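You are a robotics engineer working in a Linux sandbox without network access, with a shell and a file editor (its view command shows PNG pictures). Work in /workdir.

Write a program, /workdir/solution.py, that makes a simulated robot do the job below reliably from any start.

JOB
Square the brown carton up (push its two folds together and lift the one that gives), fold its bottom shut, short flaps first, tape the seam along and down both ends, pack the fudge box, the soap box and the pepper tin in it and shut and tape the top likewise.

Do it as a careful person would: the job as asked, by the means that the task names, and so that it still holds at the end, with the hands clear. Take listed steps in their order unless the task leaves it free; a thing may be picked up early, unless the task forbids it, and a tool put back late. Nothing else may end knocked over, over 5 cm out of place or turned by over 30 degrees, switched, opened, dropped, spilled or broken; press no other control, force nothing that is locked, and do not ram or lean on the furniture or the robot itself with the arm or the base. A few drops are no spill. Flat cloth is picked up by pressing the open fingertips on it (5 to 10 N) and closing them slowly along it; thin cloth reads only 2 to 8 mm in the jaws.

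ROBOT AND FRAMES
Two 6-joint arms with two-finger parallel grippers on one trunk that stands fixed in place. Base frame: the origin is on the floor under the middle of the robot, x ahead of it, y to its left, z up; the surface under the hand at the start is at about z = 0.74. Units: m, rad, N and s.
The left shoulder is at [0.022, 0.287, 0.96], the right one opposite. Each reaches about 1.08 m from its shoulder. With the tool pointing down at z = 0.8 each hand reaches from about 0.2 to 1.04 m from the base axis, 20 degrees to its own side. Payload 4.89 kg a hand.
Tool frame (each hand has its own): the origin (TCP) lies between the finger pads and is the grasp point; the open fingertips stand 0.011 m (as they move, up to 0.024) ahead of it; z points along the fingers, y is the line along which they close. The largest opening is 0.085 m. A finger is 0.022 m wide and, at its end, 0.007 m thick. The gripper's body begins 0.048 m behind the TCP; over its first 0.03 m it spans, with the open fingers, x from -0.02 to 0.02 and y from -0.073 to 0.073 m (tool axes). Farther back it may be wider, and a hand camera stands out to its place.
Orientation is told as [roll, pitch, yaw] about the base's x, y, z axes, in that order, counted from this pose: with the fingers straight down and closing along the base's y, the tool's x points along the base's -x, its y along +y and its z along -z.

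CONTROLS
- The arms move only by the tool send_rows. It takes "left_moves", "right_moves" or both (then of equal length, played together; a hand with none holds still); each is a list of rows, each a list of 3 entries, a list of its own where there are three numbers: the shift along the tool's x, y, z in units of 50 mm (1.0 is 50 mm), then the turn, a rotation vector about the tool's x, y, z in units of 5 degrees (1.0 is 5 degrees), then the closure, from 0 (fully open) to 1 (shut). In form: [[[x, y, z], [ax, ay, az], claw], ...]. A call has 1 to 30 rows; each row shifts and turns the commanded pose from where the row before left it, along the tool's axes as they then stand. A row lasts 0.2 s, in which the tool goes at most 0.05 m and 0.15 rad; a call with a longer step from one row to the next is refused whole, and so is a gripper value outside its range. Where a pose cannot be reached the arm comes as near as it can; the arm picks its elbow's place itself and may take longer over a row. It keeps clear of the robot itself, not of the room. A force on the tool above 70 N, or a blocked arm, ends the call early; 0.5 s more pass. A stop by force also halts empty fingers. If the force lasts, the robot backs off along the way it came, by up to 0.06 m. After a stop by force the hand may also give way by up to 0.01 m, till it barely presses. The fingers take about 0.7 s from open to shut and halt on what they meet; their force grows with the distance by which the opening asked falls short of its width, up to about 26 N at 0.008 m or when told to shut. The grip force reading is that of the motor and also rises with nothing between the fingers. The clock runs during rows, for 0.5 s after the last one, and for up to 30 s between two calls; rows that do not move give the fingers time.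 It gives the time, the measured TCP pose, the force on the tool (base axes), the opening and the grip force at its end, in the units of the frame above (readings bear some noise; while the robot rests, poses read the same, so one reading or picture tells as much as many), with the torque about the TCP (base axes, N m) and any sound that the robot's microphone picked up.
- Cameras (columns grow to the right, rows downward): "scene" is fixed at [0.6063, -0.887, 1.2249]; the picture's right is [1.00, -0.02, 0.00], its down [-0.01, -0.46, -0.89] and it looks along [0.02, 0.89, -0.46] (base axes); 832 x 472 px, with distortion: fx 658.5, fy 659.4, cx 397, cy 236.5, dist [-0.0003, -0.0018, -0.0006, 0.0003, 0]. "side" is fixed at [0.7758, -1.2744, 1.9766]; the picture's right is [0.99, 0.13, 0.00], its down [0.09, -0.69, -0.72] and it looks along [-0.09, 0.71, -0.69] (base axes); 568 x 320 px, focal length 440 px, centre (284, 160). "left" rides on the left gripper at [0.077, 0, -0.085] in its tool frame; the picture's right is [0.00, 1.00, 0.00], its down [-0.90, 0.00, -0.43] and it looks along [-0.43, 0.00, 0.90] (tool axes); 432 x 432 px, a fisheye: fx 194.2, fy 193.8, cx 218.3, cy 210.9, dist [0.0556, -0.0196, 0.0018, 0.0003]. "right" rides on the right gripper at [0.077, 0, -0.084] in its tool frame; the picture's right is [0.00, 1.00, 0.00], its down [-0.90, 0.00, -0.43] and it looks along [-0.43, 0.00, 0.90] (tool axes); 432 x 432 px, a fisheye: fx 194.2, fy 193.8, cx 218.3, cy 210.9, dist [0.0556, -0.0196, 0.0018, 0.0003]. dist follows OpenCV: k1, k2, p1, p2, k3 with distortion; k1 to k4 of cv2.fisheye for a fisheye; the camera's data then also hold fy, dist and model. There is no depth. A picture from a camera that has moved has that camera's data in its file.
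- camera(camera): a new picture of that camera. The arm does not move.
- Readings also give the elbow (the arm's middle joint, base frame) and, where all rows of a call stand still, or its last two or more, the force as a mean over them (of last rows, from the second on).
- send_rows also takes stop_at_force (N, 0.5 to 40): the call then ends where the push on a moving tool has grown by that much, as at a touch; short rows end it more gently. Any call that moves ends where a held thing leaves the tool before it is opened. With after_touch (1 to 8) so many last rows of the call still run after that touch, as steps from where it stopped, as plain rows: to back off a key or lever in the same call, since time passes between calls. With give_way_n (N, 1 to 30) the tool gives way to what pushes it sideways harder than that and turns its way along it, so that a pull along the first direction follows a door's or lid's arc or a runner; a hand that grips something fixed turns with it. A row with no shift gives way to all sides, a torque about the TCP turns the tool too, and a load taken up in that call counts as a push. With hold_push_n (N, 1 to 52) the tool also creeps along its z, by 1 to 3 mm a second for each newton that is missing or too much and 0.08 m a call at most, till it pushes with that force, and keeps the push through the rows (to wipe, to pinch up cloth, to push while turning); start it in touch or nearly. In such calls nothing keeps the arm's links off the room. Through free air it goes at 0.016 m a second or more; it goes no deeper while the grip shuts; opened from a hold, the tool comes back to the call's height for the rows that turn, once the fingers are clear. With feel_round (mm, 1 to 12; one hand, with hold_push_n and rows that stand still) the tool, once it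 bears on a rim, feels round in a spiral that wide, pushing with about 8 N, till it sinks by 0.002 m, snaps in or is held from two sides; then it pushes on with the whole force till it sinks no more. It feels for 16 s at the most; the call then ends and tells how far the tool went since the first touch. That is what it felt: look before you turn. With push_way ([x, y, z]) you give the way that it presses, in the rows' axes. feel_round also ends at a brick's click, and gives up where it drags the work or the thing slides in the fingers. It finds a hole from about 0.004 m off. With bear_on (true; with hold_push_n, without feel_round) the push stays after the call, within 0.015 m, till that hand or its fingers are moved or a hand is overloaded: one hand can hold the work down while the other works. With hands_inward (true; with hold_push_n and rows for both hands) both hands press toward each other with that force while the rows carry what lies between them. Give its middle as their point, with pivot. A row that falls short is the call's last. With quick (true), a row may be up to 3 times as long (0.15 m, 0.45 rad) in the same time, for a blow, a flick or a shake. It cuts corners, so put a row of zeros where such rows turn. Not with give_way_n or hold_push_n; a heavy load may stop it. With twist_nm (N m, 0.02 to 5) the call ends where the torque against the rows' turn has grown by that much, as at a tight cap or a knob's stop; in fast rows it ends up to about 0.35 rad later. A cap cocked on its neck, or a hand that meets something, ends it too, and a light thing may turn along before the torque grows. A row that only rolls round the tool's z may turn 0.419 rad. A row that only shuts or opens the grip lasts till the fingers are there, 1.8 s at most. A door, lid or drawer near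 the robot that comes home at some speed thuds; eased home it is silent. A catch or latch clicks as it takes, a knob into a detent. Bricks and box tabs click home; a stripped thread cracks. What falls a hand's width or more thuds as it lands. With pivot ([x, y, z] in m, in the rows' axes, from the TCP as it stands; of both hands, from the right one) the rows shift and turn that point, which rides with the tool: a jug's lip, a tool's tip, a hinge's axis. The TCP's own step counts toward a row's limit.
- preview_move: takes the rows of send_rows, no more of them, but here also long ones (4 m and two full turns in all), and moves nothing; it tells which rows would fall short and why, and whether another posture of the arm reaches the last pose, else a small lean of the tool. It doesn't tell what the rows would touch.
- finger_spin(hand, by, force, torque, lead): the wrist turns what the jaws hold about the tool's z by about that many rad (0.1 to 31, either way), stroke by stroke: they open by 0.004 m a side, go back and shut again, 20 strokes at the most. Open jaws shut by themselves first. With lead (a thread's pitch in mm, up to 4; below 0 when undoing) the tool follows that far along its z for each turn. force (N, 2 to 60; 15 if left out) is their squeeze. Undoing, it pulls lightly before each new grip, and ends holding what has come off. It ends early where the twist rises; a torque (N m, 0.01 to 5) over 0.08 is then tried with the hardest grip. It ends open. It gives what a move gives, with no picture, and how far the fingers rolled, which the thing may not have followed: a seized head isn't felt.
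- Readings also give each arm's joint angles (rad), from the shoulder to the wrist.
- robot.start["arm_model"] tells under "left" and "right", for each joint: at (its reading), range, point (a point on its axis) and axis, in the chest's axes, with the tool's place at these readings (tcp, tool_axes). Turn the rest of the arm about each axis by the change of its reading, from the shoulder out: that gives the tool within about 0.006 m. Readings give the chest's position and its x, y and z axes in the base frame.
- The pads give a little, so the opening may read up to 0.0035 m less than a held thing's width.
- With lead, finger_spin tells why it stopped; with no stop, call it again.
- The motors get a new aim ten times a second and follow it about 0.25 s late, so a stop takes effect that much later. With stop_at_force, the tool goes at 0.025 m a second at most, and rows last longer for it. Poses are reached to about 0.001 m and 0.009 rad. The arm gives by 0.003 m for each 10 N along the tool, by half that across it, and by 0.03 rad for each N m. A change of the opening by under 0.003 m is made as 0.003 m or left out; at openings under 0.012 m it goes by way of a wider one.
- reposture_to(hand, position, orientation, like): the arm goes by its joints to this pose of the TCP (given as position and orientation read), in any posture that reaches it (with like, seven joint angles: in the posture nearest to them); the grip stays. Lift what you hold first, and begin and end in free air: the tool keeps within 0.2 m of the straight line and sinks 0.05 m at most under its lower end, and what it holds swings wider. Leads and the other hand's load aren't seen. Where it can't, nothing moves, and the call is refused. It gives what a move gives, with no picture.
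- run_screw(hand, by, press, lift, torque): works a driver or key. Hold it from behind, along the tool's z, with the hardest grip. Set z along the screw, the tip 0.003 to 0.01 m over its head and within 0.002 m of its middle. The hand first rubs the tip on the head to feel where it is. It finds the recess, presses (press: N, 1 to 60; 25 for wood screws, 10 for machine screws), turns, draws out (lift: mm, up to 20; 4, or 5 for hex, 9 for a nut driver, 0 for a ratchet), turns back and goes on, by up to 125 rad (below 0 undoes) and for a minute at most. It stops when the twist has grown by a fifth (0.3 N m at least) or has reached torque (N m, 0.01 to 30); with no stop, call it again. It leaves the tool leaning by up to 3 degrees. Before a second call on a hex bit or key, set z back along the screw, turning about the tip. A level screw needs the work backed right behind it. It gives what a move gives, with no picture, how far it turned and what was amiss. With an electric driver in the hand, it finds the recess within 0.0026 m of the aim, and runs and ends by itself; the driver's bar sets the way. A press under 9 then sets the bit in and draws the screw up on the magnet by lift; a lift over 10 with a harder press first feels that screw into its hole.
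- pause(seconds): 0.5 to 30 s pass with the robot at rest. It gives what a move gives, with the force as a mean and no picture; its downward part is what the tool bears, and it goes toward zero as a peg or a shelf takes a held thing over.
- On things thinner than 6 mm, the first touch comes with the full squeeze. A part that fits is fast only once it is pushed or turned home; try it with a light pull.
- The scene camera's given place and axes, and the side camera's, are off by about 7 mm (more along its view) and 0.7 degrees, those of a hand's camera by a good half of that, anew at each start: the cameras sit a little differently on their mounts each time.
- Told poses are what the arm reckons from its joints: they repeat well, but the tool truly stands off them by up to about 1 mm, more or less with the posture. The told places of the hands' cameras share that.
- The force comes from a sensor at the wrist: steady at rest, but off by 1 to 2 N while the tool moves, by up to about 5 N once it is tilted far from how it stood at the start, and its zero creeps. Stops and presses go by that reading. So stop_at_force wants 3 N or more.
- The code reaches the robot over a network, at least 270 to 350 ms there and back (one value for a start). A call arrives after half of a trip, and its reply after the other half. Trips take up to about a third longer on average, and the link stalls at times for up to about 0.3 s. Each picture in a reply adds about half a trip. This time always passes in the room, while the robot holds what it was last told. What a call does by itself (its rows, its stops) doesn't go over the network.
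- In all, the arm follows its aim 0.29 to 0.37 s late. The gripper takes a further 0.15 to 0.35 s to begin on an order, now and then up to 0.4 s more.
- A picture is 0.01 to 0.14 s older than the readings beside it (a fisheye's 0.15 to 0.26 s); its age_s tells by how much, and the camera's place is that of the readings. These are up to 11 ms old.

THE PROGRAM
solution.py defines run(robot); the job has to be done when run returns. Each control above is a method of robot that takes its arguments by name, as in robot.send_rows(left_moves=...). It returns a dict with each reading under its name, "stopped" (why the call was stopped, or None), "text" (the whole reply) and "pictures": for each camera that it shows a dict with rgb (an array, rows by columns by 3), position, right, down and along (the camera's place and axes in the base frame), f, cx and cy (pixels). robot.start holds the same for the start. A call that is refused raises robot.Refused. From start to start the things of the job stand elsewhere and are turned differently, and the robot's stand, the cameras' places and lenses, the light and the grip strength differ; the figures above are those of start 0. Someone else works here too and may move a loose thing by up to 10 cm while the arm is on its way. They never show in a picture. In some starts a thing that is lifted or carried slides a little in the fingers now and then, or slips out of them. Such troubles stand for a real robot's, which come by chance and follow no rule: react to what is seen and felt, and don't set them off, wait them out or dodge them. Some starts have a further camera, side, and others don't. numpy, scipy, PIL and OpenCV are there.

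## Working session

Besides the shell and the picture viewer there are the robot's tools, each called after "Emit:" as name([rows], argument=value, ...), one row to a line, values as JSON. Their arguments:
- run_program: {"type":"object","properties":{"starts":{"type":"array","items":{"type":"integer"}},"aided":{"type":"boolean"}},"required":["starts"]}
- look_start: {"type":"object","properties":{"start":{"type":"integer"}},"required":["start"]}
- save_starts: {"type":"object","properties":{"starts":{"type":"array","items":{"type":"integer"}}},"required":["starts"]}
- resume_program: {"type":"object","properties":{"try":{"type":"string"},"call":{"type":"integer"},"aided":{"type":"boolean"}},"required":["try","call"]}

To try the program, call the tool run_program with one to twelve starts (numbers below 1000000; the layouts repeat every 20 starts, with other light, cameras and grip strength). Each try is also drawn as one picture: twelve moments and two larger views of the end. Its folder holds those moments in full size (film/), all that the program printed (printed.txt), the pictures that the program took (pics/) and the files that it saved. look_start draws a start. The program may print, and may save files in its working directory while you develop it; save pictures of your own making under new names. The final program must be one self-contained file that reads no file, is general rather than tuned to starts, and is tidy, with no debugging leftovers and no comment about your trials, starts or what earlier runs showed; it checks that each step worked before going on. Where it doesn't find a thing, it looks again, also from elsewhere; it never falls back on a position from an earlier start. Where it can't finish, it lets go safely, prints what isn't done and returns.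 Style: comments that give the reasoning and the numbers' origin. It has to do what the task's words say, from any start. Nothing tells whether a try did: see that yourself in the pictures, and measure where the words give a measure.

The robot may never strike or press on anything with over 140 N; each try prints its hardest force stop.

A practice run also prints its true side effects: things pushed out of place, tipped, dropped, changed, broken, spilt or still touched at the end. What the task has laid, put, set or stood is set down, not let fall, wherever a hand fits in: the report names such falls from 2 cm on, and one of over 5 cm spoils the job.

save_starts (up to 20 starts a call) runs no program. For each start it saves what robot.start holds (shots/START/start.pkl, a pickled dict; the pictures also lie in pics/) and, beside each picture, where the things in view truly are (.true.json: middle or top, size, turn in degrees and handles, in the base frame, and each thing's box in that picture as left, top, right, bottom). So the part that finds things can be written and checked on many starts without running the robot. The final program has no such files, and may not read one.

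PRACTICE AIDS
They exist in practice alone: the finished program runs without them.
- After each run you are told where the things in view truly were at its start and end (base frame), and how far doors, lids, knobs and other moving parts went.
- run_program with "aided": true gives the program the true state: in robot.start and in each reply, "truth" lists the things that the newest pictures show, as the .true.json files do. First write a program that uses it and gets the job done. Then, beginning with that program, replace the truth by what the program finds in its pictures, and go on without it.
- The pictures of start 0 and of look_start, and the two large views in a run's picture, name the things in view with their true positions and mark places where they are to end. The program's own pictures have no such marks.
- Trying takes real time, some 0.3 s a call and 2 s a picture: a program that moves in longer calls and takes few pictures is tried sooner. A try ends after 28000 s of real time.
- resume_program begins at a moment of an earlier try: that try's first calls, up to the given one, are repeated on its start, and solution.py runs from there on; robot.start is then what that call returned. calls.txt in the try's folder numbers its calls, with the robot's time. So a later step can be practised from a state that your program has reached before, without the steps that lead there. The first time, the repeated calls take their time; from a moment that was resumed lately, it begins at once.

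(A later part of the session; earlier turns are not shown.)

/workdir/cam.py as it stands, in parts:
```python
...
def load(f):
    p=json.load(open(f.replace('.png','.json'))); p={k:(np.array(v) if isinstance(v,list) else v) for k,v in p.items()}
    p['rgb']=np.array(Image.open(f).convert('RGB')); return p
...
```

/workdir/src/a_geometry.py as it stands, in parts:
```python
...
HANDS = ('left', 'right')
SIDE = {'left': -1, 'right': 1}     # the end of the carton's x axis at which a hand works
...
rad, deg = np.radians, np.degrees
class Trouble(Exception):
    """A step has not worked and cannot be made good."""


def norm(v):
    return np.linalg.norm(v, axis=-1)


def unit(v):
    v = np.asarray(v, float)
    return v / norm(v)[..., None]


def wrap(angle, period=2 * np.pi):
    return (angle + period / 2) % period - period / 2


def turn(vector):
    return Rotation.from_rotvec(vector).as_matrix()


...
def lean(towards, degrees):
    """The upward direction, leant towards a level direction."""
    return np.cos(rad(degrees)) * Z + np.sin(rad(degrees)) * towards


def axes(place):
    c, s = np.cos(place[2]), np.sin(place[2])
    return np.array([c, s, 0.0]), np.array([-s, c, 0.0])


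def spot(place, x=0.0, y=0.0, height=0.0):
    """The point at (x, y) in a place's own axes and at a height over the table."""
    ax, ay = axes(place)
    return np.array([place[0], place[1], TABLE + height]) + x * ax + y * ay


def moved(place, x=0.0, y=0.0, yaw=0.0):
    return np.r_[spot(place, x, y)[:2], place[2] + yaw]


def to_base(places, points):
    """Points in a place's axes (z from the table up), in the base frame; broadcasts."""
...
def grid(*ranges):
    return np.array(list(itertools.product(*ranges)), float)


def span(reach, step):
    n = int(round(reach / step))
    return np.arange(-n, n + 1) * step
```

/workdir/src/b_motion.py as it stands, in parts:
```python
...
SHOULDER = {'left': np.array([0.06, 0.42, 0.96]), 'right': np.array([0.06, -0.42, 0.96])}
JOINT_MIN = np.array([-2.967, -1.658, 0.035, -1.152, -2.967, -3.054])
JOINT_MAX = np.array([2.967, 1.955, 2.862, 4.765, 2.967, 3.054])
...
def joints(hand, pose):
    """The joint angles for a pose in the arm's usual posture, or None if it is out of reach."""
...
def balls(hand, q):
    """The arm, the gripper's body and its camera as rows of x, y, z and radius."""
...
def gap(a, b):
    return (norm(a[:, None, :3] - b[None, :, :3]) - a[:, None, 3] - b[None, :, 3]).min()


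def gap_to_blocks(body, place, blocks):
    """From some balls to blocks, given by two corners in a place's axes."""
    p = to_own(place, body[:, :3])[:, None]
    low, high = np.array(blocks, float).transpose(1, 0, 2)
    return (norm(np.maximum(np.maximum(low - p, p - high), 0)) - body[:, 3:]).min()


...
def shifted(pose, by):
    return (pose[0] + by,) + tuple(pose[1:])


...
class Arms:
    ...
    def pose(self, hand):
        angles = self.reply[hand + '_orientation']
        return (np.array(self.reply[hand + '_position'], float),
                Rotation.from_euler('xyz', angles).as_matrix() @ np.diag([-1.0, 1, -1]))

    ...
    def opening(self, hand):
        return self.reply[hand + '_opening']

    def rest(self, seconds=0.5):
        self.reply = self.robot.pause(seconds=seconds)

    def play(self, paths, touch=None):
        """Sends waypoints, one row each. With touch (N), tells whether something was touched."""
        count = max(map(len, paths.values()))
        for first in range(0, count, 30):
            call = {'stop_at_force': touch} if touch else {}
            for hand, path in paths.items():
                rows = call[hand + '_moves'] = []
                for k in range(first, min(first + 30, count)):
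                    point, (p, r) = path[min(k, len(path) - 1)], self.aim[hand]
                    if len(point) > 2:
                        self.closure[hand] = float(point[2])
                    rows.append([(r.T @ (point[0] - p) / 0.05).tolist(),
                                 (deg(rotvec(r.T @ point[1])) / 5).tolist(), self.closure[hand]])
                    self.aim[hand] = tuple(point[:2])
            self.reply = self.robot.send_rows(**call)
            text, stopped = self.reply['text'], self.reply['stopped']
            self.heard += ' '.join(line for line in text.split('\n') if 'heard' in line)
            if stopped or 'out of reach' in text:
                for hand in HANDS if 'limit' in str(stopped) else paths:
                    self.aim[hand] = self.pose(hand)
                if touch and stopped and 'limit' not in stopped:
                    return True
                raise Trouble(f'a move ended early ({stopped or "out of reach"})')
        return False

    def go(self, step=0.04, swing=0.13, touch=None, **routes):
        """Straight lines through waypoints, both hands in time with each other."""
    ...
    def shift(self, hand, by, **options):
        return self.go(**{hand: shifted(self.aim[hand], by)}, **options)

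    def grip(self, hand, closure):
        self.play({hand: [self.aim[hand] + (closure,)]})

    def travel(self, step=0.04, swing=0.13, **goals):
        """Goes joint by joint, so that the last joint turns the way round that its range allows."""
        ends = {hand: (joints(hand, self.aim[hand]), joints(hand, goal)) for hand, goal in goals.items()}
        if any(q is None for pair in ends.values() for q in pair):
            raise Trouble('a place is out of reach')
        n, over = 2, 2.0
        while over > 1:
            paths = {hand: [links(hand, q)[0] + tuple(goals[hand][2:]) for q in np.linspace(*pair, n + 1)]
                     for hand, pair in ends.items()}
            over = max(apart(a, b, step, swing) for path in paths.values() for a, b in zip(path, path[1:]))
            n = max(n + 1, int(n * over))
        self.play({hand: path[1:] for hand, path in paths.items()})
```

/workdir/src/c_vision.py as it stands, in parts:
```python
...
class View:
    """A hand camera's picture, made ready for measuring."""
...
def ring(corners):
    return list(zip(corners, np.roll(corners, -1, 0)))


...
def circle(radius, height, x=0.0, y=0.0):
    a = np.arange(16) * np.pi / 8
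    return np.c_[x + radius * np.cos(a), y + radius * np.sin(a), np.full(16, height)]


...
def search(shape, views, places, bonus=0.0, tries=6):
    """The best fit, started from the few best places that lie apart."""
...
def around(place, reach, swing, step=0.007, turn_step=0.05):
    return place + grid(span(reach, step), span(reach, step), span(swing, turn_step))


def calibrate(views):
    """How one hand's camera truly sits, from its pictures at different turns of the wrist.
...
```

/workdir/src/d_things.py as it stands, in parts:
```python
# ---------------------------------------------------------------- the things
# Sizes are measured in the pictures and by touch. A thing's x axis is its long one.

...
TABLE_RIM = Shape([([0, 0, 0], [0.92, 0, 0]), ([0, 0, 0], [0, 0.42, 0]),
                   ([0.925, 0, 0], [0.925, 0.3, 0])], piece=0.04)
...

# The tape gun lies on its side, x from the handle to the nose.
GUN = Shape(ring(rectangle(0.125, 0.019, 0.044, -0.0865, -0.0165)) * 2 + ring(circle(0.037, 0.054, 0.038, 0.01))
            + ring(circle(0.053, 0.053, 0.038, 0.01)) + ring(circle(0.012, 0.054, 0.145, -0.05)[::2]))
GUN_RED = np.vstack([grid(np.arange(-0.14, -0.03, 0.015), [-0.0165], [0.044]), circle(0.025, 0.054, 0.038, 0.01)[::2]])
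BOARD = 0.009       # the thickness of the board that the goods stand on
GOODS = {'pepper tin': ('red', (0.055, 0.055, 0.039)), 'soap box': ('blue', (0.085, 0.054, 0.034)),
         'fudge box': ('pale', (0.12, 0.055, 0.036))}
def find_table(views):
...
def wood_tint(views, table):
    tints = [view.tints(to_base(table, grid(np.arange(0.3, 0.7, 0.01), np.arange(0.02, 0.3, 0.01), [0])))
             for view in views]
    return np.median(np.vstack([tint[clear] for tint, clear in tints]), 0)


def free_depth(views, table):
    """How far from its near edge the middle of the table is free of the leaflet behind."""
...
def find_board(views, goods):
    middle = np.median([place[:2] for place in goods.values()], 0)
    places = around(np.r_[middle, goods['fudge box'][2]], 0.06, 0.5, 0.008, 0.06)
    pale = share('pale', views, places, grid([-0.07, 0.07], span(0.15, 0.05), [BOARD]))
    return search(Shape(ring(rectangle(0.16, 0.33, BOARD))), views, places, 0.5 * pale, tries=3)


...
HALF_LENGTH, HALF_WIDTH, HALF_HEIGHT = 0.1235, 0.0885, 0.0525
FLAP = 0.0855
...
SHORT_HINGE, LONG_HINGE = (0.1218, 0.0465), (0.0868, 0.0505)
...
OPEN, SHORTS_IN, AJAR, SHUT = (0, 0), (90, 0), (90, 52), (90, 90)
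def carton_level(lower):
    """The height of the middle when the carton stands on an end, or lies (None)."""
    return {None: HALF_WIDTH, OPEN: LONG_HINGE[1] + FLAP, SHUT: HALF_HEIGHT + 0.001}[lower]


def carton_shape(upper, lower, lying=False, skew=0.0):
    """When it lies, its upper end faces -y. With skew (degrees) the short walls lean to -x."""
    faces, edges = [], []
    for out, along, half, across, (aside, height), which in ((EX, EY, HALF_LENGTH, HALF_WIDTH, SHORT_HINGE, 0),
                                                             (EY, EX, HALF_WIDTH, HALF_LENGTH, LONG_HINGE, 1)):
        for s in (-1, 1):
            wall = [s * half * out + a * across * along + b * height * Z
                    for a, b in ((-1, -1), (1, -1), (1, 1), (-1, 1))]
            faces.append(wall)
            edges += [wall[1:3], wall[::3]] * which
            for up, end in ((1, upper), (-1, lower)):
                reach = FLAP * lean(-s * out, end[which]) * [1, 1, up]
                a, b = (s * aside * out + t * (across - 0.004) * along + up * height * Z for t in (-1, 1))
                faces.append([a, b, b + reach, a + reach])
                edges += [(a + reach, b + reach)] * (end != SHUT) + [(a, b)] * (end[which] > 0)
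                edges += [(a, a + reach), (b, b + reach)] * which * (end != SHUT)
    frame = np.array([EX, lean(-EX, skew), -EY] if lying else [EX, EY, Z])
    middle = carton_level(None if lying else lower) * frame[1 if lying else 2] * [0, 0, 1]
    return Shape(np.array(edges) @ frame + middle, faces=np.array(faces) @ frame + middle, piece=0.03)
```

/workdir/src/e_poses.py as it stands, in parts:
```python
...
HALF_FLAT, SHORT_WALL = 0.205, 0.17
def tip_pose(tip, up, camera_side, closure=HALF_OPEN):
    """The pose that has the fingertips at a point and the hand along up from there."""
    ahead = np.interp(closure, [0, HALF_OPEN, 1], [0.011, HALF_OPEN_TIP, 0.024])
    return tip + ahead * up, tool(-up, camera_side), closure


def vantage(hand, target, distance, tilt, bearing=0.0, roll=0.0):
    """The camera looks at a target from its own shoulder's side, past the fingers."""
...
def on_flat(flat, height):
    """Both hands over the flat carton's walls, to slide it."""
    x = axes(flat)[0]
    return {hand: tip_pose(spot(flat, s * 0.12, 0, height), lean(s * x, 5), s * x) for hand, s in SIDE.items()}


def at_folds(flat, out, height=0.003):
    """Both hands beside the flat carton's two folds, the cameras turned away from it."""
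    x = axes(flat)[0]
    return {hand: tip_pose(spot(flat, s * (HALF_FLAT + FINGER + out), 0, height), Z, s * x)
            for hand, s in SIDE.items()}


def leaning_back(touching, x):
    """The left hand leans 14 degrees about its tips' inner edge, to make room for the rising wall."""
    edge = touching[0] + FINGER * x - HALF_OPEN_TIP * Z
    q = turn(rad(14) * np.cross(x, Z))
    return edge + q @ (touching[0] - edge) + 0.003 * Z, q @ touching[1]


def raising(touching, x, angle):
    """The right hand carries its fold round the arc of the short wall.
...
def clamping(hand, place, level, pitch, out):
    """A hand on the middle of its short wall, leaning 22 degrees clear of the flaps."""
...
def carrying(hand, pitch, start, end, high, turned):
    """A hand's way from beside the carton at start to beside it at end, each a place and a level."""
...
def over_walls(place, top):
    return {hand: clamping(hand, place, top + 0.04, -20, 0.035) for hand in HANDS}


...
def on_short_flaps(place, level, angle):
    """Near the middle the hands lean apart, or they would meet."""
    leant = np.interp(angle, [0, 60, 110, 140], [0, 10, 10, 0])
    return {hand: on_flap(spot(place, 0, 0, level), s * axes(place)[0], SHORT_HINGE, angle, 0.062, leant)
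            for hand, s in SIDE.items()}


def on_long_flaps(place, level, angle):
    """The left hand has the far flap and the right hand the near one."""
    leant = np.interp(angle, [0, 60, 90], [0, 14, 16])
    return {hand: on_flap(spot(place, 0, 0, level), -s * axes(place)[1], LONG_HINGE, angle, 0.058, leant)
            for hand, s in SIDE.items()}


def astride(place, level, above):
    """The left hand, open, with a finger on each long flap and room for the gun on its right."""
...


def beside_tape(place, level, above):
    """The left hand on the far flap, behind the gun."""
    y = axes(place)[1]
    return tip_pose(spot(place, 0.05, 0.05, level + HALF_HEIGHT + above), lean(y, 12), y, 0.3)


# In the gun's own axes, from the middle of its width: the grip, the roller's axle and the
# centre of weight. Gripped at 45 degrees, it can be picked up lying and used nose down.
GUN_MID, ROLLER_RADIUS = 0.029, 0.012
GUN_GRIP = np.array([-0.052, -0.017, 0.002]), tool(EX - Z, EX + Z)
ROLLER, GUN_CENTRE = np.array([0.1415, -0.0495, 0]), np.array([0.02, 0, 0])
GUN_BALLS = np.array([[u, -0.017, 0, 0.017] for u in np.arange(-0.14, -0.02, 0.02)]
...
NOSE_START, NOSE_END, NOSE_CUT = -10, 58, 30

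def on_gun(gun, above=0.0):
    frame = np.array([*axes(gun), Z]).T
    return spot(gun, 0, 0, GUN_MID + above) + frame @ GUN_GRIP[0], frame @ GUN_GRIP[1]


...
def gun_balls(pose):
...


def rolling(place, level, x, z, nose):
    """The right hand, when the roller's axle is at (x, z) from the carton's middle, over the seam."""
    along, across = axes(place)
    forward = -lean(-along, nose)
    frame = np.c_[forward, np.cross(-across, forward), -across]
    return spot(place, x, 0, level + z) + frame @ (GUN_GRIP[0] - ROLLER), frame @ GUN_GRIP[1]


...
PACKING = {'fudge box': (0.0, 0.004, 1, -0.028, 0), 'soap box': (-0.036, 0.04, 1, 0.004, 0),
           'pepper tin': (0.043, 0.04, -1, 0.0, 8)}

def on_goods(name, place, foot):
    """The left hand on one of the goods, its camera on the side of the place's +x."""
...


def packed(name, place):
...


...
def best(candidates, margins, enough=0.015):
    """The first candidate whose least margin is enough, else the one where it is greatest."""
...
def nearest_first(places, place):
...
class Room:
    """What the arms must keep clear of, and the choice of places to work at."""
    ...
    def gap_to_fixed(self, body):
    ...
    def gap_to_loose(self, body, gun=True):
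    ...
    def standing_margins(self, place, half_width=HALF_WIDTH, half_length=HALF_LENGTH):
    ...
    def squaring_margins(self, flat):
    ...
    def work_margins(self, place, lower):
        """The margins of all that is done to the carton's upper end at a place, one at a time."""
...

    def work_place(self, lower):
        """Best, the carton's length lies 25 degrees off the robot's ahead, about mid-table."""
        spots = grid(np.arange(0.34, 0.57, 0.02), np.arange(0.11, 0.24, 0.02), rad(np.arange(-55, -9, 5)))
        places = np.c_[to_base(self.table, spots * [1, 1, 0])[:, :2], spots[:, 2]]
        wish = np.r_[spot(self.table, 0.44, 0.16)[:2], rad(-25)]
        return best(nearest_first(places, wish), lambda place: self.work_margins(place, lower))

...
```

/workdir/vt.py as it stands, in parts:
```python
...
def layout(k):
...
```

```bash
cd /workdir && python3 - <<'EOF'
s=open('src/a_geometry.py').read()
s=s.replace('''def norm(v):''','''def require(condition, complaint):
    if not condition:
        raise Trouble(complaint)


def norm(v):''',1)
open('src/a_geometry.py','w').write(s)

s=open('src/b_motion.py').read()
s=s.replace('''            if stopped or 'out of reach' in text:
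                for hand in HANDS if 'limit' in str(stopped) else paths:
                    self.aim[hand] = self.pose(hand)
                if touch and stopped and 'limit' not in stopped:
                    return True
                raise Trouble(f'a move ended early ({stopped or "out of reach"})')
        return False
''','''            if stopped or 'out of reach' in text:
                for hand in HANDS if 'limit' in str(stopped) else paths:
                    self.aim[hand] = self.pose(hand)
                if 'left the tool' in str(stopped):
                    raise Lost('what the hand held has left it')
                require(touch and stopped and 'limit' not in stopped, f'a move ended early ({stopped or "out of reach"})')
                return True
        return False
''')
s=s.replace('''        if any(q is None for pair in ends.values() for q in pair):
            raise Trouble('a place is out of reach')
''','''        require(all(q is not None for pair in ends.values() for q in pair), 'a place is out of reach')
''')
open('src/b_motion.py','w').write(s)
s=open('src/a_geometry.py').read()
s=s.replace('''    """A step has not worked and cannot be made good."""
''','''    """A step has not worked."""


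class Lost(Trouble):
    """Something has left a hand."""
''')
open('src/a_geometry.py','w').write(s)

s=open('src/d_things.py').read()
s=s.replace('''+ ring(circle(0.012, 0.054, 0.145, -0.05)[::2]))''','''+ ring(circle(0.012, 0.054, 0.1415, -0.0495)[::2]))''')
s=s.replace('''def carton_shape(''','''def carton_top(upper, lower, lying):
    if lying:
        return 2 * HALF_WIDTH
    return carton_level(lower) + LONG_HINGE[1] + FLAP * np.cos(rad(upper[1]))


def carton_shape(''')
open('src/d_things.py','w').write(s)

s=open('src/e_poses.py').read()
s=s.replace('''def on_gun(gun, above=0.0):
    frame = np.array([*axes(gun), Z]).T
    return spot(gun, 0, 0, GUN_MID + above) + frame @ GUN_GRIP[0], frame @ GUN_GRIP[1]
''','''def on_gun(gun, above=0.0, grip=GUN_GRIP):
    frame = np.array([*axes(gun), Z]).T
    return spot(gun, 0, 0, GUN_MID + above) + frame @ grip[0], frame @ grip[1]
''')
s=s.replace('''def rolling(place, level, x, z, nose):''','''def rolling(place, level, x, z, nose, grip=GUN_GRIP):''')
s=s.replace('''    return spot(place, x, 0, level + z) + frame @ (GUN_GRIP[0] - ROLLER), frame @ GUN_GRIP[1]
''','''    return spot(place, x, 0, level + z) + frame @ (grip[0] - ROLLER), frame @ grip[1]


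def give(nose):
    """How far the roller gives way (m per N, in x and z): the arm's own 0.2 mm, and 0.034 rad per N m."""
    u, v, _ = ROLLER - GUN_GRIP[0]
    c, s = np.cos(rad(nose)), np.sin(rad(nose))
    lever = np.array([u * c - v * s, u * s + v * c])
    return 0.0002 * np.eye(2) + 0.034 * np.outer(lever, lever)


# The roller's axle goes 14 mm outside these points (x, z), which rounds the carton's
# edges and the step at the long flaps' ends. With each: the outward direction from +x,
# the nose's angle and the force. The tape starts and ends 65 mm below the top.
EDGE_X, EDGE_Z, ROUND, LEG_Z = 0.1215, 0.0505, 0.014, -0.0125
UP_THE_END = ([(EDGE_X, z, 0, NOSE_START, 6.5) for z in (LEG_Z, 0.005, 0.025, 0.045)]
              + [(EDGE_X, EDGE_Z, angle, NOSE_START, 5) for angle in (25, 45, 65, 90)]
              + [(x, EDGE_Z, 90, NOSE_START, 8) for x in (0.11, 0.095, 0.078, 0.06)])
ALONG_THE_TOP = [(x, EDGE_Z, 90, nose, 8) for x, nose in ((0.04, -10), (0.015, -10), (-0.01, -3), (-0.035, 8),
                                                          (-0.06, 21), (-0.085, 35), (-0.105, 48))]
DOWN_THE_END = ([(-EDGE_X, EDGE_Z, angle, NOSE_END, 5) for angle in (90, 115, 135, 160, 180)]
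                + [(-EDGE_X, z, 180, NOSE_END, 6.5) for z in (0.035, 0.02, 0.003, LEG_Z)])
''')
s=s.replace('''def beside_tape(place, level, above):
    """The left hand on the far flap, behind the gun."""
    y = axes(place)[1]
    return tip_pose(spot(place, 0.05, 0.05, level + HALF_HEIGHT + above), lean(y, 12), y, 0.3)
''','''def beside_tape(place, level, above, x=0.05, y=0.05):
    """The left hand on the far flap, behind the gun."""
    far = axes(place)[1]
    return tip_pose(spot(place, x, y, level + HALF_HEIGHT + above), lean(far, 12), far, 0.3)


def out_of_the_way(place, level):
    """The left hand while the gun goes by."""
    return beside_tape(place, level, 0.05, -0.02, 0.12)
''')
s=s.replace('''ROLLER, GUN_CENTRE = np.array([0.1415, -0.0495, 0]), np.array([0.02, 0, 0])''','''ROLLER = np.array([0.1415, -0.0495, 0])''')
s=s.replace('''the grip, the roller's axle and the
# centre of weight. Gripped''','''the grip and the roller's axle.
# Gripped''').replace("GUN_MID, ROLLER_RADIUS = 0.029, 0.012","GUN_MID = 0.029")
s=s[:s.index("    def work_place(self, lower):")]+'''    def places_near(self, wish):
        spots = grid(np.arange(0.34, 0.57, 0.02), np.arange(0.11, 0.24, 0.02), rad(np.arange(-60, -9, 5)))
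        places = np.c_[to_base(self.table, spots * [1, 1, 0])[:, :2], spots[:, 2]]
        return np.vstack([wish, nearest_first(places, wish)])

    def work_place(self, lower):
        """Best, the carton stands about mid-table with its length 25 degrees off the robot's ahead."""
        wish = np.r_[spot(self.table, 0.44, 0.15)[:2], rad(-25)]
        place, margin = best(self.places_near(wish), lambda place: self.work_margins(place, lower), 0.012)
        require(margin > -0.01, 'there is no room to work on the carton')
        return place

    def carrying_plan(self, hand, start, end, high, turned):
        """The way with the most upright hand that has room, and its margin."""
        pitches = sorted(range(-85, 0, 5), key=lambda pitch: abs(pitch + turned / 2 + 10))
        return best((carrying(hand, pitch, start, end, high, turned) for pitch in pitches),
                    lambda way: (self.margin({hand: way[k]}) for k in (-1, 0, 11, 2, 7)))

    def landing(self, start, wish, level, high, turned):
        """Where to set the carton down: as near to a wish as both arms' reach allows."""
        def margins(place):
            yield from self.standing_margins(place, 0.136 if level == HALF_WIDTH else HALF_WIDTH)
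            for hand in HANDS[::-1]:
                yield self.carrying_plan(hand, start, (place, level), high, turned)[1]

        return best(self.places_near(wish)[:300], margins, 0.008)

    def watching(self, target, hands=HANDS):
        """Cameras on a target from two sides, as far back as the room allows."""
        bearing = {'left': 0, 'right': 50}
        options = ({hand: vantage(hand, target, distance, tilt, bearing[hand] * part) for hand in hands}
                   for distance in (0.42, 0.38) for tilt in (42, 32) for part in (1, 0.5))
        return best(options, lambda poses: [self.margin(poses)])[0]
'''
open('src/e_poses.py','w').write(s)
EOF
cat > src/f_job.py <<'EOF'


# ------------------------------------------------------------------- the job

class Job:
    def __init__(self, robot):
        self.robot, self.arms = robot, Arms(robot)
        self.mounts = dict.fromkeys(HANDS, np.zeros(6))
        self.wood = self.room = self.flat = self.grip = None
        self.carton, self.upper, self.lower, self.lying = None, OPEN, OPEN, True

    @property
    def level(self):
        return carton_level(None if self.lying else self.lower)

    @property
    def top(self):
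        return carton_top(self.upper, self.lower, self.lying)

    # ---- looking

    def look(self, hands=HANDS):
        self.arms.rest()        # a picture is up to 0.26 s older than the pose told with it
        return [View(self.robot.camera(camera=hand)['pictures'][hand], self.mounts[hand], self.wood) for hand in hands]

    def spots(self, x, y, step=0.006):
        """Places all over a part of the table."""
        own = grid(np.arange(*x, step), np.arange(*y, step), [0])
        return np.c_[to_base(self.room.table, own)[:, :2], np.full(len(own), self.room.table[2])]

    def survey(self):
        """Finds the table, learns how the cameras sit and finds the things."""
        first = [View(self.robot.start['pictures'][hand]) for hand in HANDS]
        table, score, _ = find_table(first)
        require(score > 0.4, 'the table is not found')
        series = [first]
        for tilt, bearing, roll in ((22, -40, -25), (22, 40, 25), (10, 0, 0)):
            self.arms.travel(**{hand: vantage(hand, spot(table, x, 0.18), 0.35, tilt, bearing, roll)
                                for hand, x in zip(HANDS, (0.24, 0.66))})
            series.append(self.look())
        for hand, views in zip(HANDS, zip(*series)):
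            self.mounts[hand] = calibrate(views)[0]
        views = series[0] + series[-1]
        table = fit(TABLE_RIM, views, table)[0]
        self.wood = wood_tint(views, table)
        for view in views:
            view.wood = self.wood
        room = self.room = Room(table, free_depth(views, table))
        views = series[-1]
        self.flat = find_flat(views, np.vstack([self.spots((0.3, 0.7), (0.03, 0.32), 0.008) + [0, 0, yaw]
                                                for yaw in span(0.8, 0.05)]))[0]
        room.gun = find_gun(views, self.spots((0.55, 0.95), (0, 0.45)))[0]
        spots = self.spots((0, 0.4), (0, 0.42))
        for name in GOODS:
            room.goods[name] = find_goods(name, views[:1], spots)[0]
            spots = spots[norm(spots[:, :2] - room.goods[name][:2]) > 0.055]
        room.board = find_board(views[:1], room.goods)[0]

    def home_in(self, name, place, find, hover):
        """Hovers over a thing until a look from there shows it where it was thought to be."""
        for _ in range(4):
            poses = hover(place)
            self.arms.travel(**poses)
            found, sure = find(self.look(list(poses)), place)
            if not sure:
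                self.arms.travel(**self.room.watching(spot(place, 0, 0, 0.1), list(poses)))
                found, sure = find(self.look(list(poses)), place)
            elif norm((found - place) * [1, 1, 0.15]) < 0.015:
                return found
            place = found if sure else place
        raise Trouble(f'the {name} is not found')

    def find_flat(self, views, near):
        place, score, _ = find_flat(views, around(near, 0.11, 0.35))
        return place, score > 0.25

    def find_gun(self, views, near):
        place, score, _ = find_gun(views, around(moved(near, 0.038, 0.01), 0.12, 0, 0.005))
        return np.r_[place[:2], near[2] + wrap(place[2] - near[2])], score > 0.4

    def find_carton(self, views, near):
        place, score, _ = search(carton_shape(self.upper, self.lower, self.lying), views, around(near, 0.11, 0.25, 0.008, 0.06))
        return place, score > 0.3

    def watch_carton(self):
        """Both hands step back and look; the carton has to be in the state that it is thought to be in."""
        self.carton = self.home_in('carton', self.carton, self.find_carton,
                                   lambda place: self.room.watching(spot(place, 0, 0, self.top - 0.08)))

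    def approach_carton(self, hover):
        self.carton = self.home_in('carton', self.carton, self.find_carton, hover)

    # ---- feeling

    def press(self, hands, force, zeros):
        """Goes down in short steps till each hand bears on what is under it with a force."""
        for _ in range(12):
            missing = {hand: force - (self.arms.force(hand) - zeros[hand])[2] for hand in hands}
            if max(missing.values()) < 1.5:
                return
            # An arm and the card under it give by about 0.5 mm for a newton.
            self.arms.go(step=0.003, **{hand: shifted(self.arms.aim[hand], -Z * np.clip(0.0005 * m, -0.001, 0.003))
                                        for hand, m in missing.items()})
        require(False, 'a hand finds nothing to press on')

    def zeros(self):
        self.arms.rest()
        return {hand: self.arms.force(hand) for hand in HANDS}

    def lift_off(self, hands, height=0.03):
        """Open fingers that leave a surface may be told as having lost it; that is meant here."""
        goals = {hand: shifted(self.arms.aim[hand], height * Z) for hand in hands}
        for _ in range(3):
            try:
                return self.arms.go(step=0.008, **goals)
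            except Lost:
                pass

    # ---- squaring up

    def slide_flat(self):
        """Slides the flat carton, if need be, to where there is room for a hand at either fold."""
        arms = self.arms
        for _ in range(4):
            self.flat = self.home_in('flat carton', self.flat, self.find_flat, lambda flat: on_flat(flat, 0.16))
            if min(self.room.squaring_margins(self.flat)) > 0:
                return
            goal, margin = best(nearest_first(around(self.flat, 0.12, 0.5, 0.015, 0.1), self.flat),
                                self.room.squaring_margins, 0.008)
            require(margin > -0.005, 'there is no room to square the carton up')
            zeros = self.zeros()
            arms.go(step=0.025, **on_flat(self.flat, 0.022))
            self.press(HANDS, 9, zeros)
            start, nominal = dict(arms.aim), on_flat(self.flat, 0)
            ways = [on_flat(place, 0) for place in np.linspace(self.flat, goal, 6)[1:]]
            arms.go(step=0.005, swing=0.03, **{hand: [shifted(way[hand], start[hand][0] - nominal[hand][0]) for way in ways]
                                               for hand in HANDS})
            self.lift_off(HANDS)
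            self.flat = goal
        require(False, 'the flat carton does not slide')

    def square_up(self):
        arms = self.arms
        self.slide_flat()
        self.flat = flat = self.home_in('flat carton', self.flat, self.find_flat, lambda flat: at_folds(flat, 0.012, 0.12))
        x = axes(flat)[0]
        arms.go(step=0.025, **at_folds(flat, 0.012, 0.06))
        require(not arms.go(touch=6, step=0.005, **at_folds(flat, 0.012)), 'a hand has come down on something')
        arms.go(step=0.003, **at_folds(flat, 0.004))
        require(arms.go(touch=5, step=0.002, left=at_folds(flat, -0.006)['left'], right=at_folds(flat, -0.006)['right']),
                'the folds are not felt')
        left, right = arms.aim['left'], arms.aim['right']

        def sweep(start, end):
            arms.play({'right': [raising(right, x, a) for a in np.linspace(start, end, abs(end - start) // 3 + 1)[1:]]})

        arms.shift('right', -0.026 * x, step=0.003)
        sweep(3, 45)
        require(abs(arms.force('right') @ x) < 15, 'the fold has not given')
        arms.go(step=0.01, left=leaning_back(left, x))
        sweep(45, 87)
        arms.shift('left', 0.02 * Z - 0.015 * x, step=0.005)
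        arms.shift('left', 0.2 * Z - 0.05 * x)
        # The card springs back by about 45 degrees, and by less the longer it is held.
        sweep(87, 135)
        arms.rest(9)
        sweep(135, 96)
        arms.shift('right', 0.03 * (x + Z), step=0.005)
        arms.shift('right', 0.05 * (x + Z))
        self.carton = moved(flat, -SHORT_WALL / 2 + 0.003)
        self.watch_carton()

    # ---- turning the carton over

    def carry(self, wish, turned=0):
        """Both hands clamp the carton and set it down near a wished place, turned by 0 or 90 degrees.

        A turn brings the near side to the top.
        """
        arms, room = self.arms, self.room
        self.approach_carton(lambda place: over_walls(place, self.top))
        upper, lower, lying = self.upper, self.lower, self.lying
        if turned:
            upper, lower, lying = (upper, lower, False) if lying else (lower, upper, True)
        start, level = (self.carton, self.level), carton_level(None if lying else lower)
        # What swings under the middle has to clear the table by 18 mm.
        high = np.hypot(self.level, level) + 0.018 if turned else level + 0.02
        place, margin = room.landing(start, wish, level, high, turned)
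        require(margin > -0.01, 'there is no room to turn the carton')
        ways = {hand: room.carrying_plan(hand, start, (place, level), high, turned)[0] for hand in HANDS}

        def go(first, last, **options):
            return arms.go(**{hand: way[first:last] for hand, way in ways.items()}, **options)

        def squeeze():
            return ((arms.force('right') - zeros['right']) - (arms.force('left') - zeros['left'])) @ axes(start[0])[0] / 2

        go(0, 1, step=0.025, swing=0.1)
        zeros = self.zeros()
        go(1, 2, step=0.004)
        require(squeeze() > 9, 'the carton is not felt between the hands')
        go(2, 3, step=0.01)
        go(3, 12, step=0.012, swing=0.07)
        go(12, 13, step=0.01)
        landed = arms.go(touch=4, step=0.003, **{hand: shifted(arms.aim[hand], -0.022 * Z) for hand in HANDS})
        arms.go(step=0.005, **{hand: shifted(arms.aim[hand], 0.03 * s * axes(place)[0]) for hand, s in SIDE.items()})
        self.carton, self.upper, self.lower, self.lying = place, upper, lower, lying
        arms.go(step=0.025, swing=0.1, **over_walls(place, self.top))
        self.watch_carton()

    def make_room(self):
        """Brings the carton to where the arms have room for the flaps and the tape."""
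        for _ in range(3):
            if min(self.room.work_margins(self.carton, self.lower)) > 0.003:
                return
            goal = self.room.work_place(self.lower)
            if norm((goal - self.carton) * [1, 1, 0.2]) < 0.015:
                return
            self.carry(goal)
        require(False, 'the carton does not come to its place')

    # ---- the flaps

    def sweep_flaps(self, poses, start, end, **options):
        ways = [poses(self.carton, self.level, a) for a in np.linspace(start, end, abs(end - start) // 6 + 2)[1:]]
        return self.arms.play({hand: [way[hand] for way in ways] for hand in HANDS}, **options)

    def fold_short_flaps(self):
        """Held at 152 degrees for 8 s, they spring back to about 90."""
        arms = self.arms
        self.approach_carton(lambda place: on_short_flaps(place, self.level + 0.08, -25))
        arms.go(step=0.02, **on_short_flaps(self.carton, self.level, -25))
        require(not self.sweep_flaps(on_short_flaps, -25, 152, touch=18), 'a short flap is blocked')
        arms.rest(8)
        self.sweep_flaps(on_short_flaps, 152, 100)
        arms.go(step=0.015, **on_short_flaps(self.carton, self.level + 0.01, 70))
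        arms.go(step=0.025, **on_short_flaps(self.carton, self.level + 0.13, 60))
        self.upper = SHORTS_IN
        self.watch_carton()

    def fold_long_flaps(self):
        """Held shut for 8 s, they stay near enough for one hand to press both down."""
        arms = self.arms
        self.approach_carton(lambda place: on_long_flaps(place, self.level + 0.075, -15))
        arms.go(step=0.02, **on_long_flaps(self.carton, self.level, -15))
        require(not self.sweep_flaps(on_long_flaps, -15, 86, touch=15), 'a long flap is blocked')
        self.sweep_flaps(on_long_flaps, 86, 92)
        arms.rest(8)
        self.sweep_flaps(on_long_flaps, 92, 40)
        arms.go(step=0.025, **on_long_flaps(self.carton, self.level + 0.09, 20))
        self.upper = AJAR
        self.watch_carton()

    # ---- the tape

    def take_gun(self):
        arms = self.arms
        gun = self.room.gun = self.home_in('tape gun', self.room.gun, self.find_gun,
                                           lambda gun: {'right': on_gun(gun, 0.12) + (0.4,)})
        zero = self.zeros()['right']
        arms.go(step=0.025, right=on_gun(gun, 0.045))
        require(not arms.go(touch=8, step=0.005, right=on_gun(gun)), 'the hand has come down on the tape gun')
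        arms.grip('right', 1)
        self.grip = GUN_GRIP
        require(0.015 < arms.opening('right') < 0.028, "the tape gun's handle is not in the jaws")
        arms.shift('right', 0.04 * Z, step=0.01)
        arms.shift('right', 0.16 * Z, step=0.025)
        require((zero - self.zeros()['right'])[2] > 3, 'the tape gun has not come up')

    def put_gun_back(self):
        arms, gun = self.arms, self.room.gun
        arms.travel(step=0.03, swing=0.08, right=on_gun(gun, 0.2, self.grip))
        arms.go(step=0.025, right=on_gun(gun, 0.02, self.grip))
        arms.go(touch=6, step=0.003, right=on_gun(gun, -0.006, self.grip))
        arms.grip('right', 0.4)
        self.grip = None
        arms.shift('right', 0.05 * Z, step=0.015)
        arms.shift('right', 0.15 * Z)

    def roll(self, steps, zero, offset):
        """Rolls through steps of the seam. offset (x, z) learns by force where the card truly is."""
        for x, z, angle, nose, force in steps:
            normal = np.array([np.cos(rad(angle)), np.sin(rad(angle))])
            axle = np.array([x, z]) + offset + ROUND * normal - force * give(nose) @ normal
            self.arms.go(step=0.005, swing=0.04, right=rolling(self.carton, self.level, *axle, nose, self.grip))
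            felt = (self.arms.force('right') - zero) @ lean(axes(self.carton)[0], 90 - angle)
            # Round an edge it is the next face whose place is in doubt.
            axis = int(0 < angle <= 90)
            offset[axis] += np.clip(0.7 * (felt - force) * (normal @ give(nose) @ normal) / normal[axis], -0.003, 0.003)
        return felt

    def tape(self):
        arms, level = self.arms, self.level
        self.approach_carton(lambda place: {'left': astride(place, level, 0.12)})
        zeros = self.zeros()
        arms.go(step=0.01, left=astride(self.carton, level, 0.006))
        self.press(['left'], 17, zeros)
        self.upper = SHUT
        views = self.look()
        self.carton = place = fit(carton_shape(SHUT, self.lower), views, self.carton)[0]
        self.take_gun()

        def gun_at(x, z, nose):
            return rolling(place, level, x, z, nose, self.grip)

        arms.travel(step=0.03, swing=0.08, right=gun_at(0.19, 0.06, NOSE_START))
        arms.go(step=0.015, right=gun_at(0.16, LEG_Z, NOSE_START))
        zero, offset = self.zeros()['right'], np.array([0.016, 0.001])
        require(any(self.roll(UP_THE_END[:1], zero, offset) > 5 for _ in range(12)), 'the roller finds no wall')
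        self.roll(UP_THE_END[1:], zero, offset)
        # The first 60 mm of tape hold the flaps while the left hand changes sides.
        self.lift_off(['left'])
        arms.go(step=0.02, left=out_of_the_way(place, level))
        self.roll(ALONG_THE_TOP, zero, offset)
        arms.go(step=0.02, left=beside_tape(place, level, 0.03))
        zeros = self.zeros()
        arms.go(step=0.008, left=beside_tape(place, level, 0.003))
        self.press(['left'], 17, zeros)
        self.roll(DOWN_THE_END, zero, offset)
        arms.heard = ''
        for nose in range(NOSE_END - 8, NOSE_CUT - 1, -4):
            if 'snap' not in arms.heard:
                self.roll([(-EDGE_X, LEG_Z, 180, nose, 6.5)], zero, offset)
        require('snap' in arms.heard, 'the tape is not cut')
        arms.shift('right', -0.03 * axes(place)[0], step=0.006)
        self.lift_off(['left'])
        arms.go(step=0.02, left=out_of_the_way(place, level))
        arms.go(step=0.025, swing=0.08, right=[gun_at(-0.16, 0.1, NOSE_CUT), gun_at(0, 0.1, 0), gun_at(0.19, 0.1, NOSE_START)])
        self.put_gun_back()
        arms.shift('left', 0.06 * Z)
        self.watch_carton()

    # ---- packing

    def find_goods(self, name, views, near):
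        spots = around(near, 0.12, 0, 0.005)
        for other, place in self.room.goods.items():
            spots = spots[(norm(spots[:, :2] - place[:2]) > 0.05) | (other == name)]
        place, score, _ = find_goods(name, views, spots)
        place[2] = near[2] + wrap(place[2] - near[2], np.pi) * (name != 'pepper tin')
        return place, score > 0.3

    def pack(self, name):
        arms, room = self.arms, self.room
        foot, high = PACKING[name][1], self.top + 0.04
        place = room.goods.pop(name)
        turns = span(np.pi, np.pi / 6) if name == 'pepper tin' else [0, np.pi]
        ways = sorted((moved(place, yaw=yaw) for yaw in turns), key=lambda way: axes(way)[0] @ unit(spot(way) - SHOULDER['left']))
        place = best(ways, lambda way: (room.margin({'left': on_goods(name, way, f)}) for f in (BOARD, high)))[0]
        place = self.home_in(name, place, lambda views, near: self.find_goods(name, views, near),
                             lambda place: {'left': on_goods(name, place, 0.13) + (0.0,)})
        arms.go(step=0.025, left=on_goods(name, place, BOARD + 0.04))
        require(not arms.go(touch=6, step=0.005, left=on_goods(name, place, BOARD)), f'the hand has come down on the {name}')
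        arms.grip('left', 1)
        require(abs(arms.opening('left') - GOODS[name][1][1]) < 0.006, f'the {name} is not in the jaws')
        arms.shift('left', 0.03 * Z, step=0.01)
        arms.go(step=0.025, left=on_goods(name, place, high))
        self.carton = self.find_carton(self.look(['right']), self.carton)[0]
        goal = packed(name, self.carton)
        arms.travel(step=0.03, swing=0.1, left=on_goods(name, goal, high))
        self.look()
        require(not arms.go(touch=6, step=0.005, left=on_goods(name, goal, foot + 0.01)), f'the {name} does not go in')
        require(arms.go(touch=4, step=0.002, left=on_goods(name, goal, foot - 0.012)), f'the {name} finds nothing to stand on')
        arms.grip('left', 0)
        arms.go(step=0.02, left=on_goods(name, goal, high))
        self.look(['left'])

    # ---- the whole

    def shut_and_tape(self):
        self.make_room()
        self.fold_short_flaps()
        self.fold_long_flaps()
        self.tape()

    def work(self):
        self.survey()
        self.square_up()
        self.carry(self.room.work_place(OPEN), 90)
        self.shut_and_tape()
        place = self.room.work_place(SHUT)
        self.carry(place, 90)
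        self.carry(place, 90)
        self.make_room()
        for name in PACKING:
            self.pack(name)
        self.shut_and_tape()


def run(robot):
    job = Job(robot)
    try:
        job.work()
    except (Trouble, robot.Refused) as trouble:
        print(f'Not done: {trouble}')
EOF
cat > mock.py <<'EOF'
# dry run of the job's moves over the layouts: reach and clearances only
import sys,glob,pickle,time,inspect,numpy as np
for f in sorted(glob.glob('/workdir/src/[a-f]_*.py')): exec(compile(open(f).read(),f,'exec'),globals())
np.set_printoptions(precision=3,suppress=True,linewidth=200)
def require(c,m):
    if not c and ('room' in m or 'reach' in m): print('   REQUIRE',m,where())
    if not c and 'reach' in m: raise Trouble(m)
def where():
    st=[(f.function,f.lineno) for f in inspect.stack(0) if f.filename.endswith('f_job.py') and f.function not in('<lambda>','<genexpr>','work','shut_and_tape','go','sweep','sweep_flaps')]
    return '<'.join('%s:%d'%s for s in st[:3])
def fingers(p,R,c):
    o=.0425*(1-c)+.004
    return np.array([np.r_[p+R@[0,s*(o+e),z],r] for s in(-1,1) for z,e,r in((.008,0,.009),(-.012,.003,.011),(-.032,.008,.013))])
class Robot:
    class Refused(Exception): pass
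    def __init__(s,k):
        s.start=pickle.load(open(f'/workdir/shots/{k}/start.pkl','rb')); s.r=dict(s.start); s.t=0; s.rep={}; s.n=0
        a=Arms(s); s.P={h:a.pose(h) for h in HANDS}; s.c={h:0 for h in HANDS}; s.q={h:joints(h,s.P[h]) for h in HANDS}
    def note(s,kind,v,lim):
        if v<lim:
            key=(s.w,kind,s.job.lower if s.job.carton is not None else None)
            if key not in s.rep or v<s.rep[key]: s.rep[key]=v
    def pause(s,seconds): s.t+=seconds+.35; s.n+=1; return s.r
    def send_rows(s,stop_at_force=None,**k):
        s.w=where(); j=s.job; s.n+=1; s.t+=.85
        for i in range(len(list(k.values())[0])):
            dt=.2
            for h in HANDS:
                if h+'_moves' not in k: continue
                d,w,c=k[h+'_moves'][i]; d=np.array(d)*.05; w=rad(np.array(w)*5)
                assert norm(d)<=.05 and norm(w)<=.15,(s.w,d,w)
                if stop_at_force: dt=max(dt,norm(d)/.025)
                p,R=s.P[h]; s.P[h]=(p+R@d,R@turn(w)); s.c[h]=c; q=joints(h,s.P[h])
                if q is None: s.note(h+' unreachable',-1,0)
                else:
                    s.note(h+' jump',.35-abs(q-s.q[h]).max(),0); s.q[h]=q
                    s.note(h+' joint',.1*min(q[2]-.2,(q-JOINT_MIN).min(),(JOINT_MAX-q).min()),.003)
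            s.t+=dt
            B={h:balls(h,s.q[h]) for h in HANDS}; F={h:fingers(*s.P[h],s.c[h]) for h in HANDS}
            if j.grip is not None: F['right']=np.vstack([F['right'],gun_balls(s.P['right'])])
            s.note('arms',gap(B['left'],B['right']),.03); s.note('fingers-arm',min(gap(F['left'],B['right']),gap(B['left'],F['right']),gap(F['left'],F['right'])),.012)
            room=s.room
            for h in HANDS:
                if h+'_moves' not in k: continue
                s.note(h+' fixed',room.gap_to_fixed(B[h]),.008)
                s.note(h+' loose',room.gap_to_loose(B[h],j.grip is None and 'gun' not in s.w),.0)
                if 'gun' not in s.w and 'pack' not in s.w: s.note(h+' fing loose',room.gap_to_loose(F[h],j.grip is None),.004)
                if j.carton is not None and any(t in s.w.split('<')[0] for t in('home_in','put_gun','pack','take_gun')):
                    hw=.136 if j.lying else HALF_WIDTH
                    body=np.vstack([B[h],F[h]])
                    if s.w.startswith('pack'):
                        T=j.top; bl=[([a*HALF_LENGTH-.002,-hw,0],[a*HALF_LENGTH+.002,hw,T]) for a in(-1,1)]+[([-HALF_LENGTH,a*(hw-.002)-.002,0],[HALF_LENGTH,a*(hw-.002)+.002,T]) for a in(-1,1)]
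                        s.note(h+' walls',gap_to_blocks(body,j.carton,bl),.006)
                    else: s.note(h+' carton',gap_to_blocks(body,j.carton,[([-HALF_LENGTH,-hw,0],[HALF_LENGTH,hw,j.top])]),.015)
        for h in HANDS:
            s.r[h+'_position']=s.P[h][0]; s.r[h+'_orientation']=Rotation.from_matrix(s.P[h][1]@np.diag([-1.,1,-1])).as_euler('xyz')
        return s.r
def fit(shape,views,place): return place,1,1
class Dry(Job):
    def look(s,hands=HANDS): s.robot.t+=.85+.5*len(hands); s.robot.n+=1+len(hands); return []
    def survey(s):
        l=s.l; s.robot.room=s.room=r=Room(l['table'],l['free']); r.gun=l['gun']; r.goods={n:l[n] for n in GOODS}; r.board=np.r_[l['soap box'][:2],l['fudge box'][2]]; s.flat=l['flat']
        for poses in r.surveying(): s.arms.travel(**poses)
    def find_flat(s,v,near): return near,True
    find_gun=find_carton=find_flat
    def find_goods(s,n,v,near,*a): return near,True
    def press(s,hands,force,zeros): s.arms.go(**{h:shifted(s.arms.aim[h],-.008*Z) for h in hands}); s.robot.t+=4
    def roll(s,steps,zero,offset):
        for st in steps: offset[:]=0; Job.roll(s,[st],zero,offset)
        return 9
    def check_grip(s): pass
    def check_skew(s): return 0
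if __name__=='__main__':
    L=pickle.load(open('/workdir/v/layouts.pkl','rb'))
    for k in map(int,sys.argv[1:] or range(20)):
        t0=time.time(); R=Robot(k); j=R.job=Dry(R); j.l=L[k]; n=[0]
        c0=j.carry
        def carry(*a): n[0]+=1; c0(*a)
        j.carry=carry
        try: j.work()
        except Trouble as e: print('   TROUBLE',e)
        print(k,'robot %.0fs calls %d carries %d cpu %.0f'%(R.t,R.n,n[0],time.time()-t0))
        for (w,kind,lo),v in R.rep.items(): print('    %s %s %s %.0f'%(w,{OPEN:'B',SHUT:'T',None:''}[lo],kind,v*1e3))
EOF
python3 - <<'EOF'
s=open('/workdir/src/f_job.py').read()
s=s.replace('''        for tilt, bearing, roll in ((22, -40, -25), (22, 40, 25), (10, 0, 0)):
            self.arms.travel(**{hand: vantage(hand, spot(table, x, 0.18), 0.35, tilt, bearing, roll)
                                for hand, x in zip(HANDS, (0.24, 0.66))})
''','''        for poses in Room(table).surveying():
            self.arms.travel(**poses)
''')
open('/workdir/src/f_job.py','w').write(s)
s=open('/workdir/src/e_poses.py').read()
s+='''
    def surveying(self):
        """Each camera over its half of the table, at three turns and tilts of the wrist."""
        for tilt, bearing, roll in ((22, -40, -25), (22, 40, 25), (10, 0, 0)):
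            options = ({hand: vantage(hand, spot(self.table, x, y), 0.35, tilt, bearing, roll)
                        for hand, x in zip(HANDS, (0.24, 0.66))} for y in (0.18, 0.14, 0.1, 0.06))
            yield best(options, lambda poses: [self.margin(poses)])[0]
'''
open('/workdir/src/e_poses.py','w').write(s)
EOF
python3 mock.py 13 0 6
```

```text
13 robot 749s calls 358 carries 3 cpu 3
    square_up:164  arms -66
    square_up:164  fingers-arm -45
    square_up:166  arms -66
    square_up:166  fingers-arm -44
    fold_short_flaps:232 B arms -4
    fold_short_flaps:234 B arms -4
    carry:197 B right unreachable -1000
    carry:197 B right jump -5683
    carry:197 B right joint 2
    carry:202 B right unreachable -1000
    carry:202 B right jump -5698
    carry:202 B right joint 1
    carry:197 T right unreachable -1000
    carry:197 T right jump -5664
    carry:202 T right joint 1
    carry:202 T right unreachable -1000
    carry:202 T right jump -5721
    fold_short_flaps:232 T arms 3
    fold_short_flaps:234 T arms 4
    roll:284<tape:318 T right fixed 4
0 robot 766s calls 367 carries 3 cpu 3
    square_up:164  arms -66
    square_up:164  fingers-arm -45
    square_up:166  arms -66
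    square_up:166  fingers-arm -44
    fold_short_flaps:232 B arms -6
    fold_short_flaps:234 B arms -6
    carry:197 B left fixed -1
    carry:197 B right unreachable -1000
    carry:197 B right jump -5639
    carry:197 B arms 18
    carry:199 B arms 19
    carry:201 B arms 23
    carry:202 B right joint 1
    carry:202 B right unreachable -1000
    carry:202 B right jump -5732
    carry:207 T left fixed 5
    home_in:62<approach_carton:90<carry:180 T left fixed 5
    carry:197 T left fixed 2
    carry:197 T right unreachable -1000
    carry:197 T right jump -5658
    carry:197 T arms 20
    carry:202 T right joint 0
    carry:202 T right unreachable -1000
    carry:202 T right jump -5728
    fold_short_flaps:232 T arms -12
    fold_short_flaps:234 T arms -11
6 robot 802s calls 388 carries 4 cpu 4
    square_up:164  arms -66
    square_up:164  fingers-arm -24
    square_up:166  arms -66
    square_up:166  fingers-arm -22
    fold_short_flaps:232 B arms -4
    fold_short_flaps:234 B arms -4
    carry:197 B right joint 2
    carry:197 B right unreachable -1000
    carry:197 B right jump -5713
    carry:202 B right joint 2
    carry:202 B right unreachable -1000
    carry:202 B right jump -5686
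    carry:205 B left loose -1
    carry:197 T left fixed -4
    carry:202 T left fixed 1
    home_in:62<pack:349 T left carton 5
    roll:284<tape:318 T right fixed -2
    roll:284<tape:322 T right fixed -5
```

```bash
cd /workdir && cat > t8.py <<'EOF'
from vt import *
for k in (13,0,15):
  r,l=layout(k)
  for hd in (-15,-25,-35,-45,-55):
    p=np.r_[spot(r.table,.44,.15)[:2],rad(hd)]
    for lv in (.136,):
        o=[]
        for pitch in range(-90,41,10):
            pose=clamping('right',p,lv,pitch,0); 
            jm,jM=JOINT_MIN.copy(),JOINT_MAX.copy(); JOINT_MIN[5]=-9; JOINT_MAX[5]=9
            q=joints('right',pose); JOINT_MIN[:]=jm; JOINT_MAX[:]=jM
            o.append('   - ' if q is None else '%5.2f'%q[5])
        print(k,hd,' '.join(o),'|',' '.join('%3.0f'%max(-99,1e3*r.margin({'left':clamping('left',p,lv,pitch,.03)})) for pitch in range(-70,61,10)))
EOF
python3 t8.py
```

```text
13 -15  1.57  2.27  2.67  2.90  3.05 -3.11 -3.00 -2.91 -2.81 -2.72 -2.62    -     -     -  |  26  36  33  20  14  14  20  28  38  52  66  62  59  58
13 -25  1.57  2.74  3.02 -3.12 -3.02 -2.93 -2.84 -2.76 -2.67 -2.59 -2.50 -2.40    -     -  |  16  31  24  16  15  20  29  39  50  65  67  65  63  62
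13 -35 -1.57 -2.72 -2.83 -2.82 -2.78 -2.73 -2.67 -2.60 -2.53 -2.46 -2.38 -2.29    -     -  |  17  34  32  23  25  31  40  51  63  73  72  72  73  74
13 -45 -1.57 -2.15 -2.42 -2.51 -2.54 -2.52 -2.49 -2.44 -2.38 -2.32 -2.25 -2.18 -2.10    -  |  31  46  51  40  40  45  54  65  77  79  82  85  89  76
13 -55 -1.57 -1.90 -2.12 -2.24 -2.30 -2.31 -2.29 -2.27 -2.22 -2.17 -2.12 -2.06 -2.00 -1.93 |  42  66  69  62  59  63  70  79  83  89  90  90  70  41
0 -15  1.57  2.02  2.38  2.63  2.83  2.98  3.11 -3.06 -2.95 -2.84 -2.73 -2.62 -2.50 -2.37 |  33  41  45  43  27  15   8   9  16  27  44  70  74  49
0 -25  1.57  2.18  2.58  2.83  3.00  3.13 -3.03 -2.92 -2.82 -2.72 -2.62 -2.51 -2.40 -2.28 |  23  34  37  23  12   6   8  15  25  39  58  77  70  29
0 -35  1.57  2.50  2.87  3.06 -3.09 -2.98 -2.88 -2.79 -2.69 -2.60 -2.50 -2.41 -2.30 -2.19 |  15  31  27  15   8   9  15  25  38  53  73  80  76  44
0 -45  1.57 -3.13 -3.03 -2.95 -2.87 -2.79 -2.72 -2.64 -2.56 -2.47 -2.39 -2.30 -2.20 -2.11 |  19  36  32  18  15  19  27  39  52  69  88  88  89  83
0 -55 -1.57 -2.40 -2.61 -2.65 -2.64 -2.60 -2.54 -2.48 -2.41 -2.34 -2.27 -2.19 -2.11 -2.02 |  36  50  47  32  28  33  42  54  69  87  90  90  85  51
15 -15  1.57  2.05  2.41  2.67  2.85  3.00  3.12 -3.05 -2.95 -2.85 -2.74    -     -     -  |  29  38  50  62  71  60  54  53  58  69  88  90  89  64
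15 -25  1.57  2.25  2.64  2.88  3.04 -3.12 -3.01 -2.91 -2.82 -2.72 -2.62 -2.52    -     -  |  18  32  46  62  58  52  51  56  66  81  90  90  84  46
15 -35  1.57  2.68  2.98  3.14 -3.04 -2.94 -2.85 -2.77 -2.68 -2.60 -2.51 -2.41    -     -  |  15  32  49  62  55  53  57  65  79  90  90  90  86  56
15 -45 -1.57 -2.81 -2.87 -2.85 -2.80 -2.75 -2.68 -2.61 -2.54 -2.47 -2.38 -2.30 -2.21    -  |  26  41  58  68  61  62  69  80  90  90  90  90  90  71
15 -55 -1.57 -2.20 -2.46 -2.54 -2.56 -2.54 -2.50 -2.45 -2.39 -2.33 -2.26 -2.18 -2.11    -  |  45  58  73  81  75  77  85  90  90  90  90  90  64  35
```

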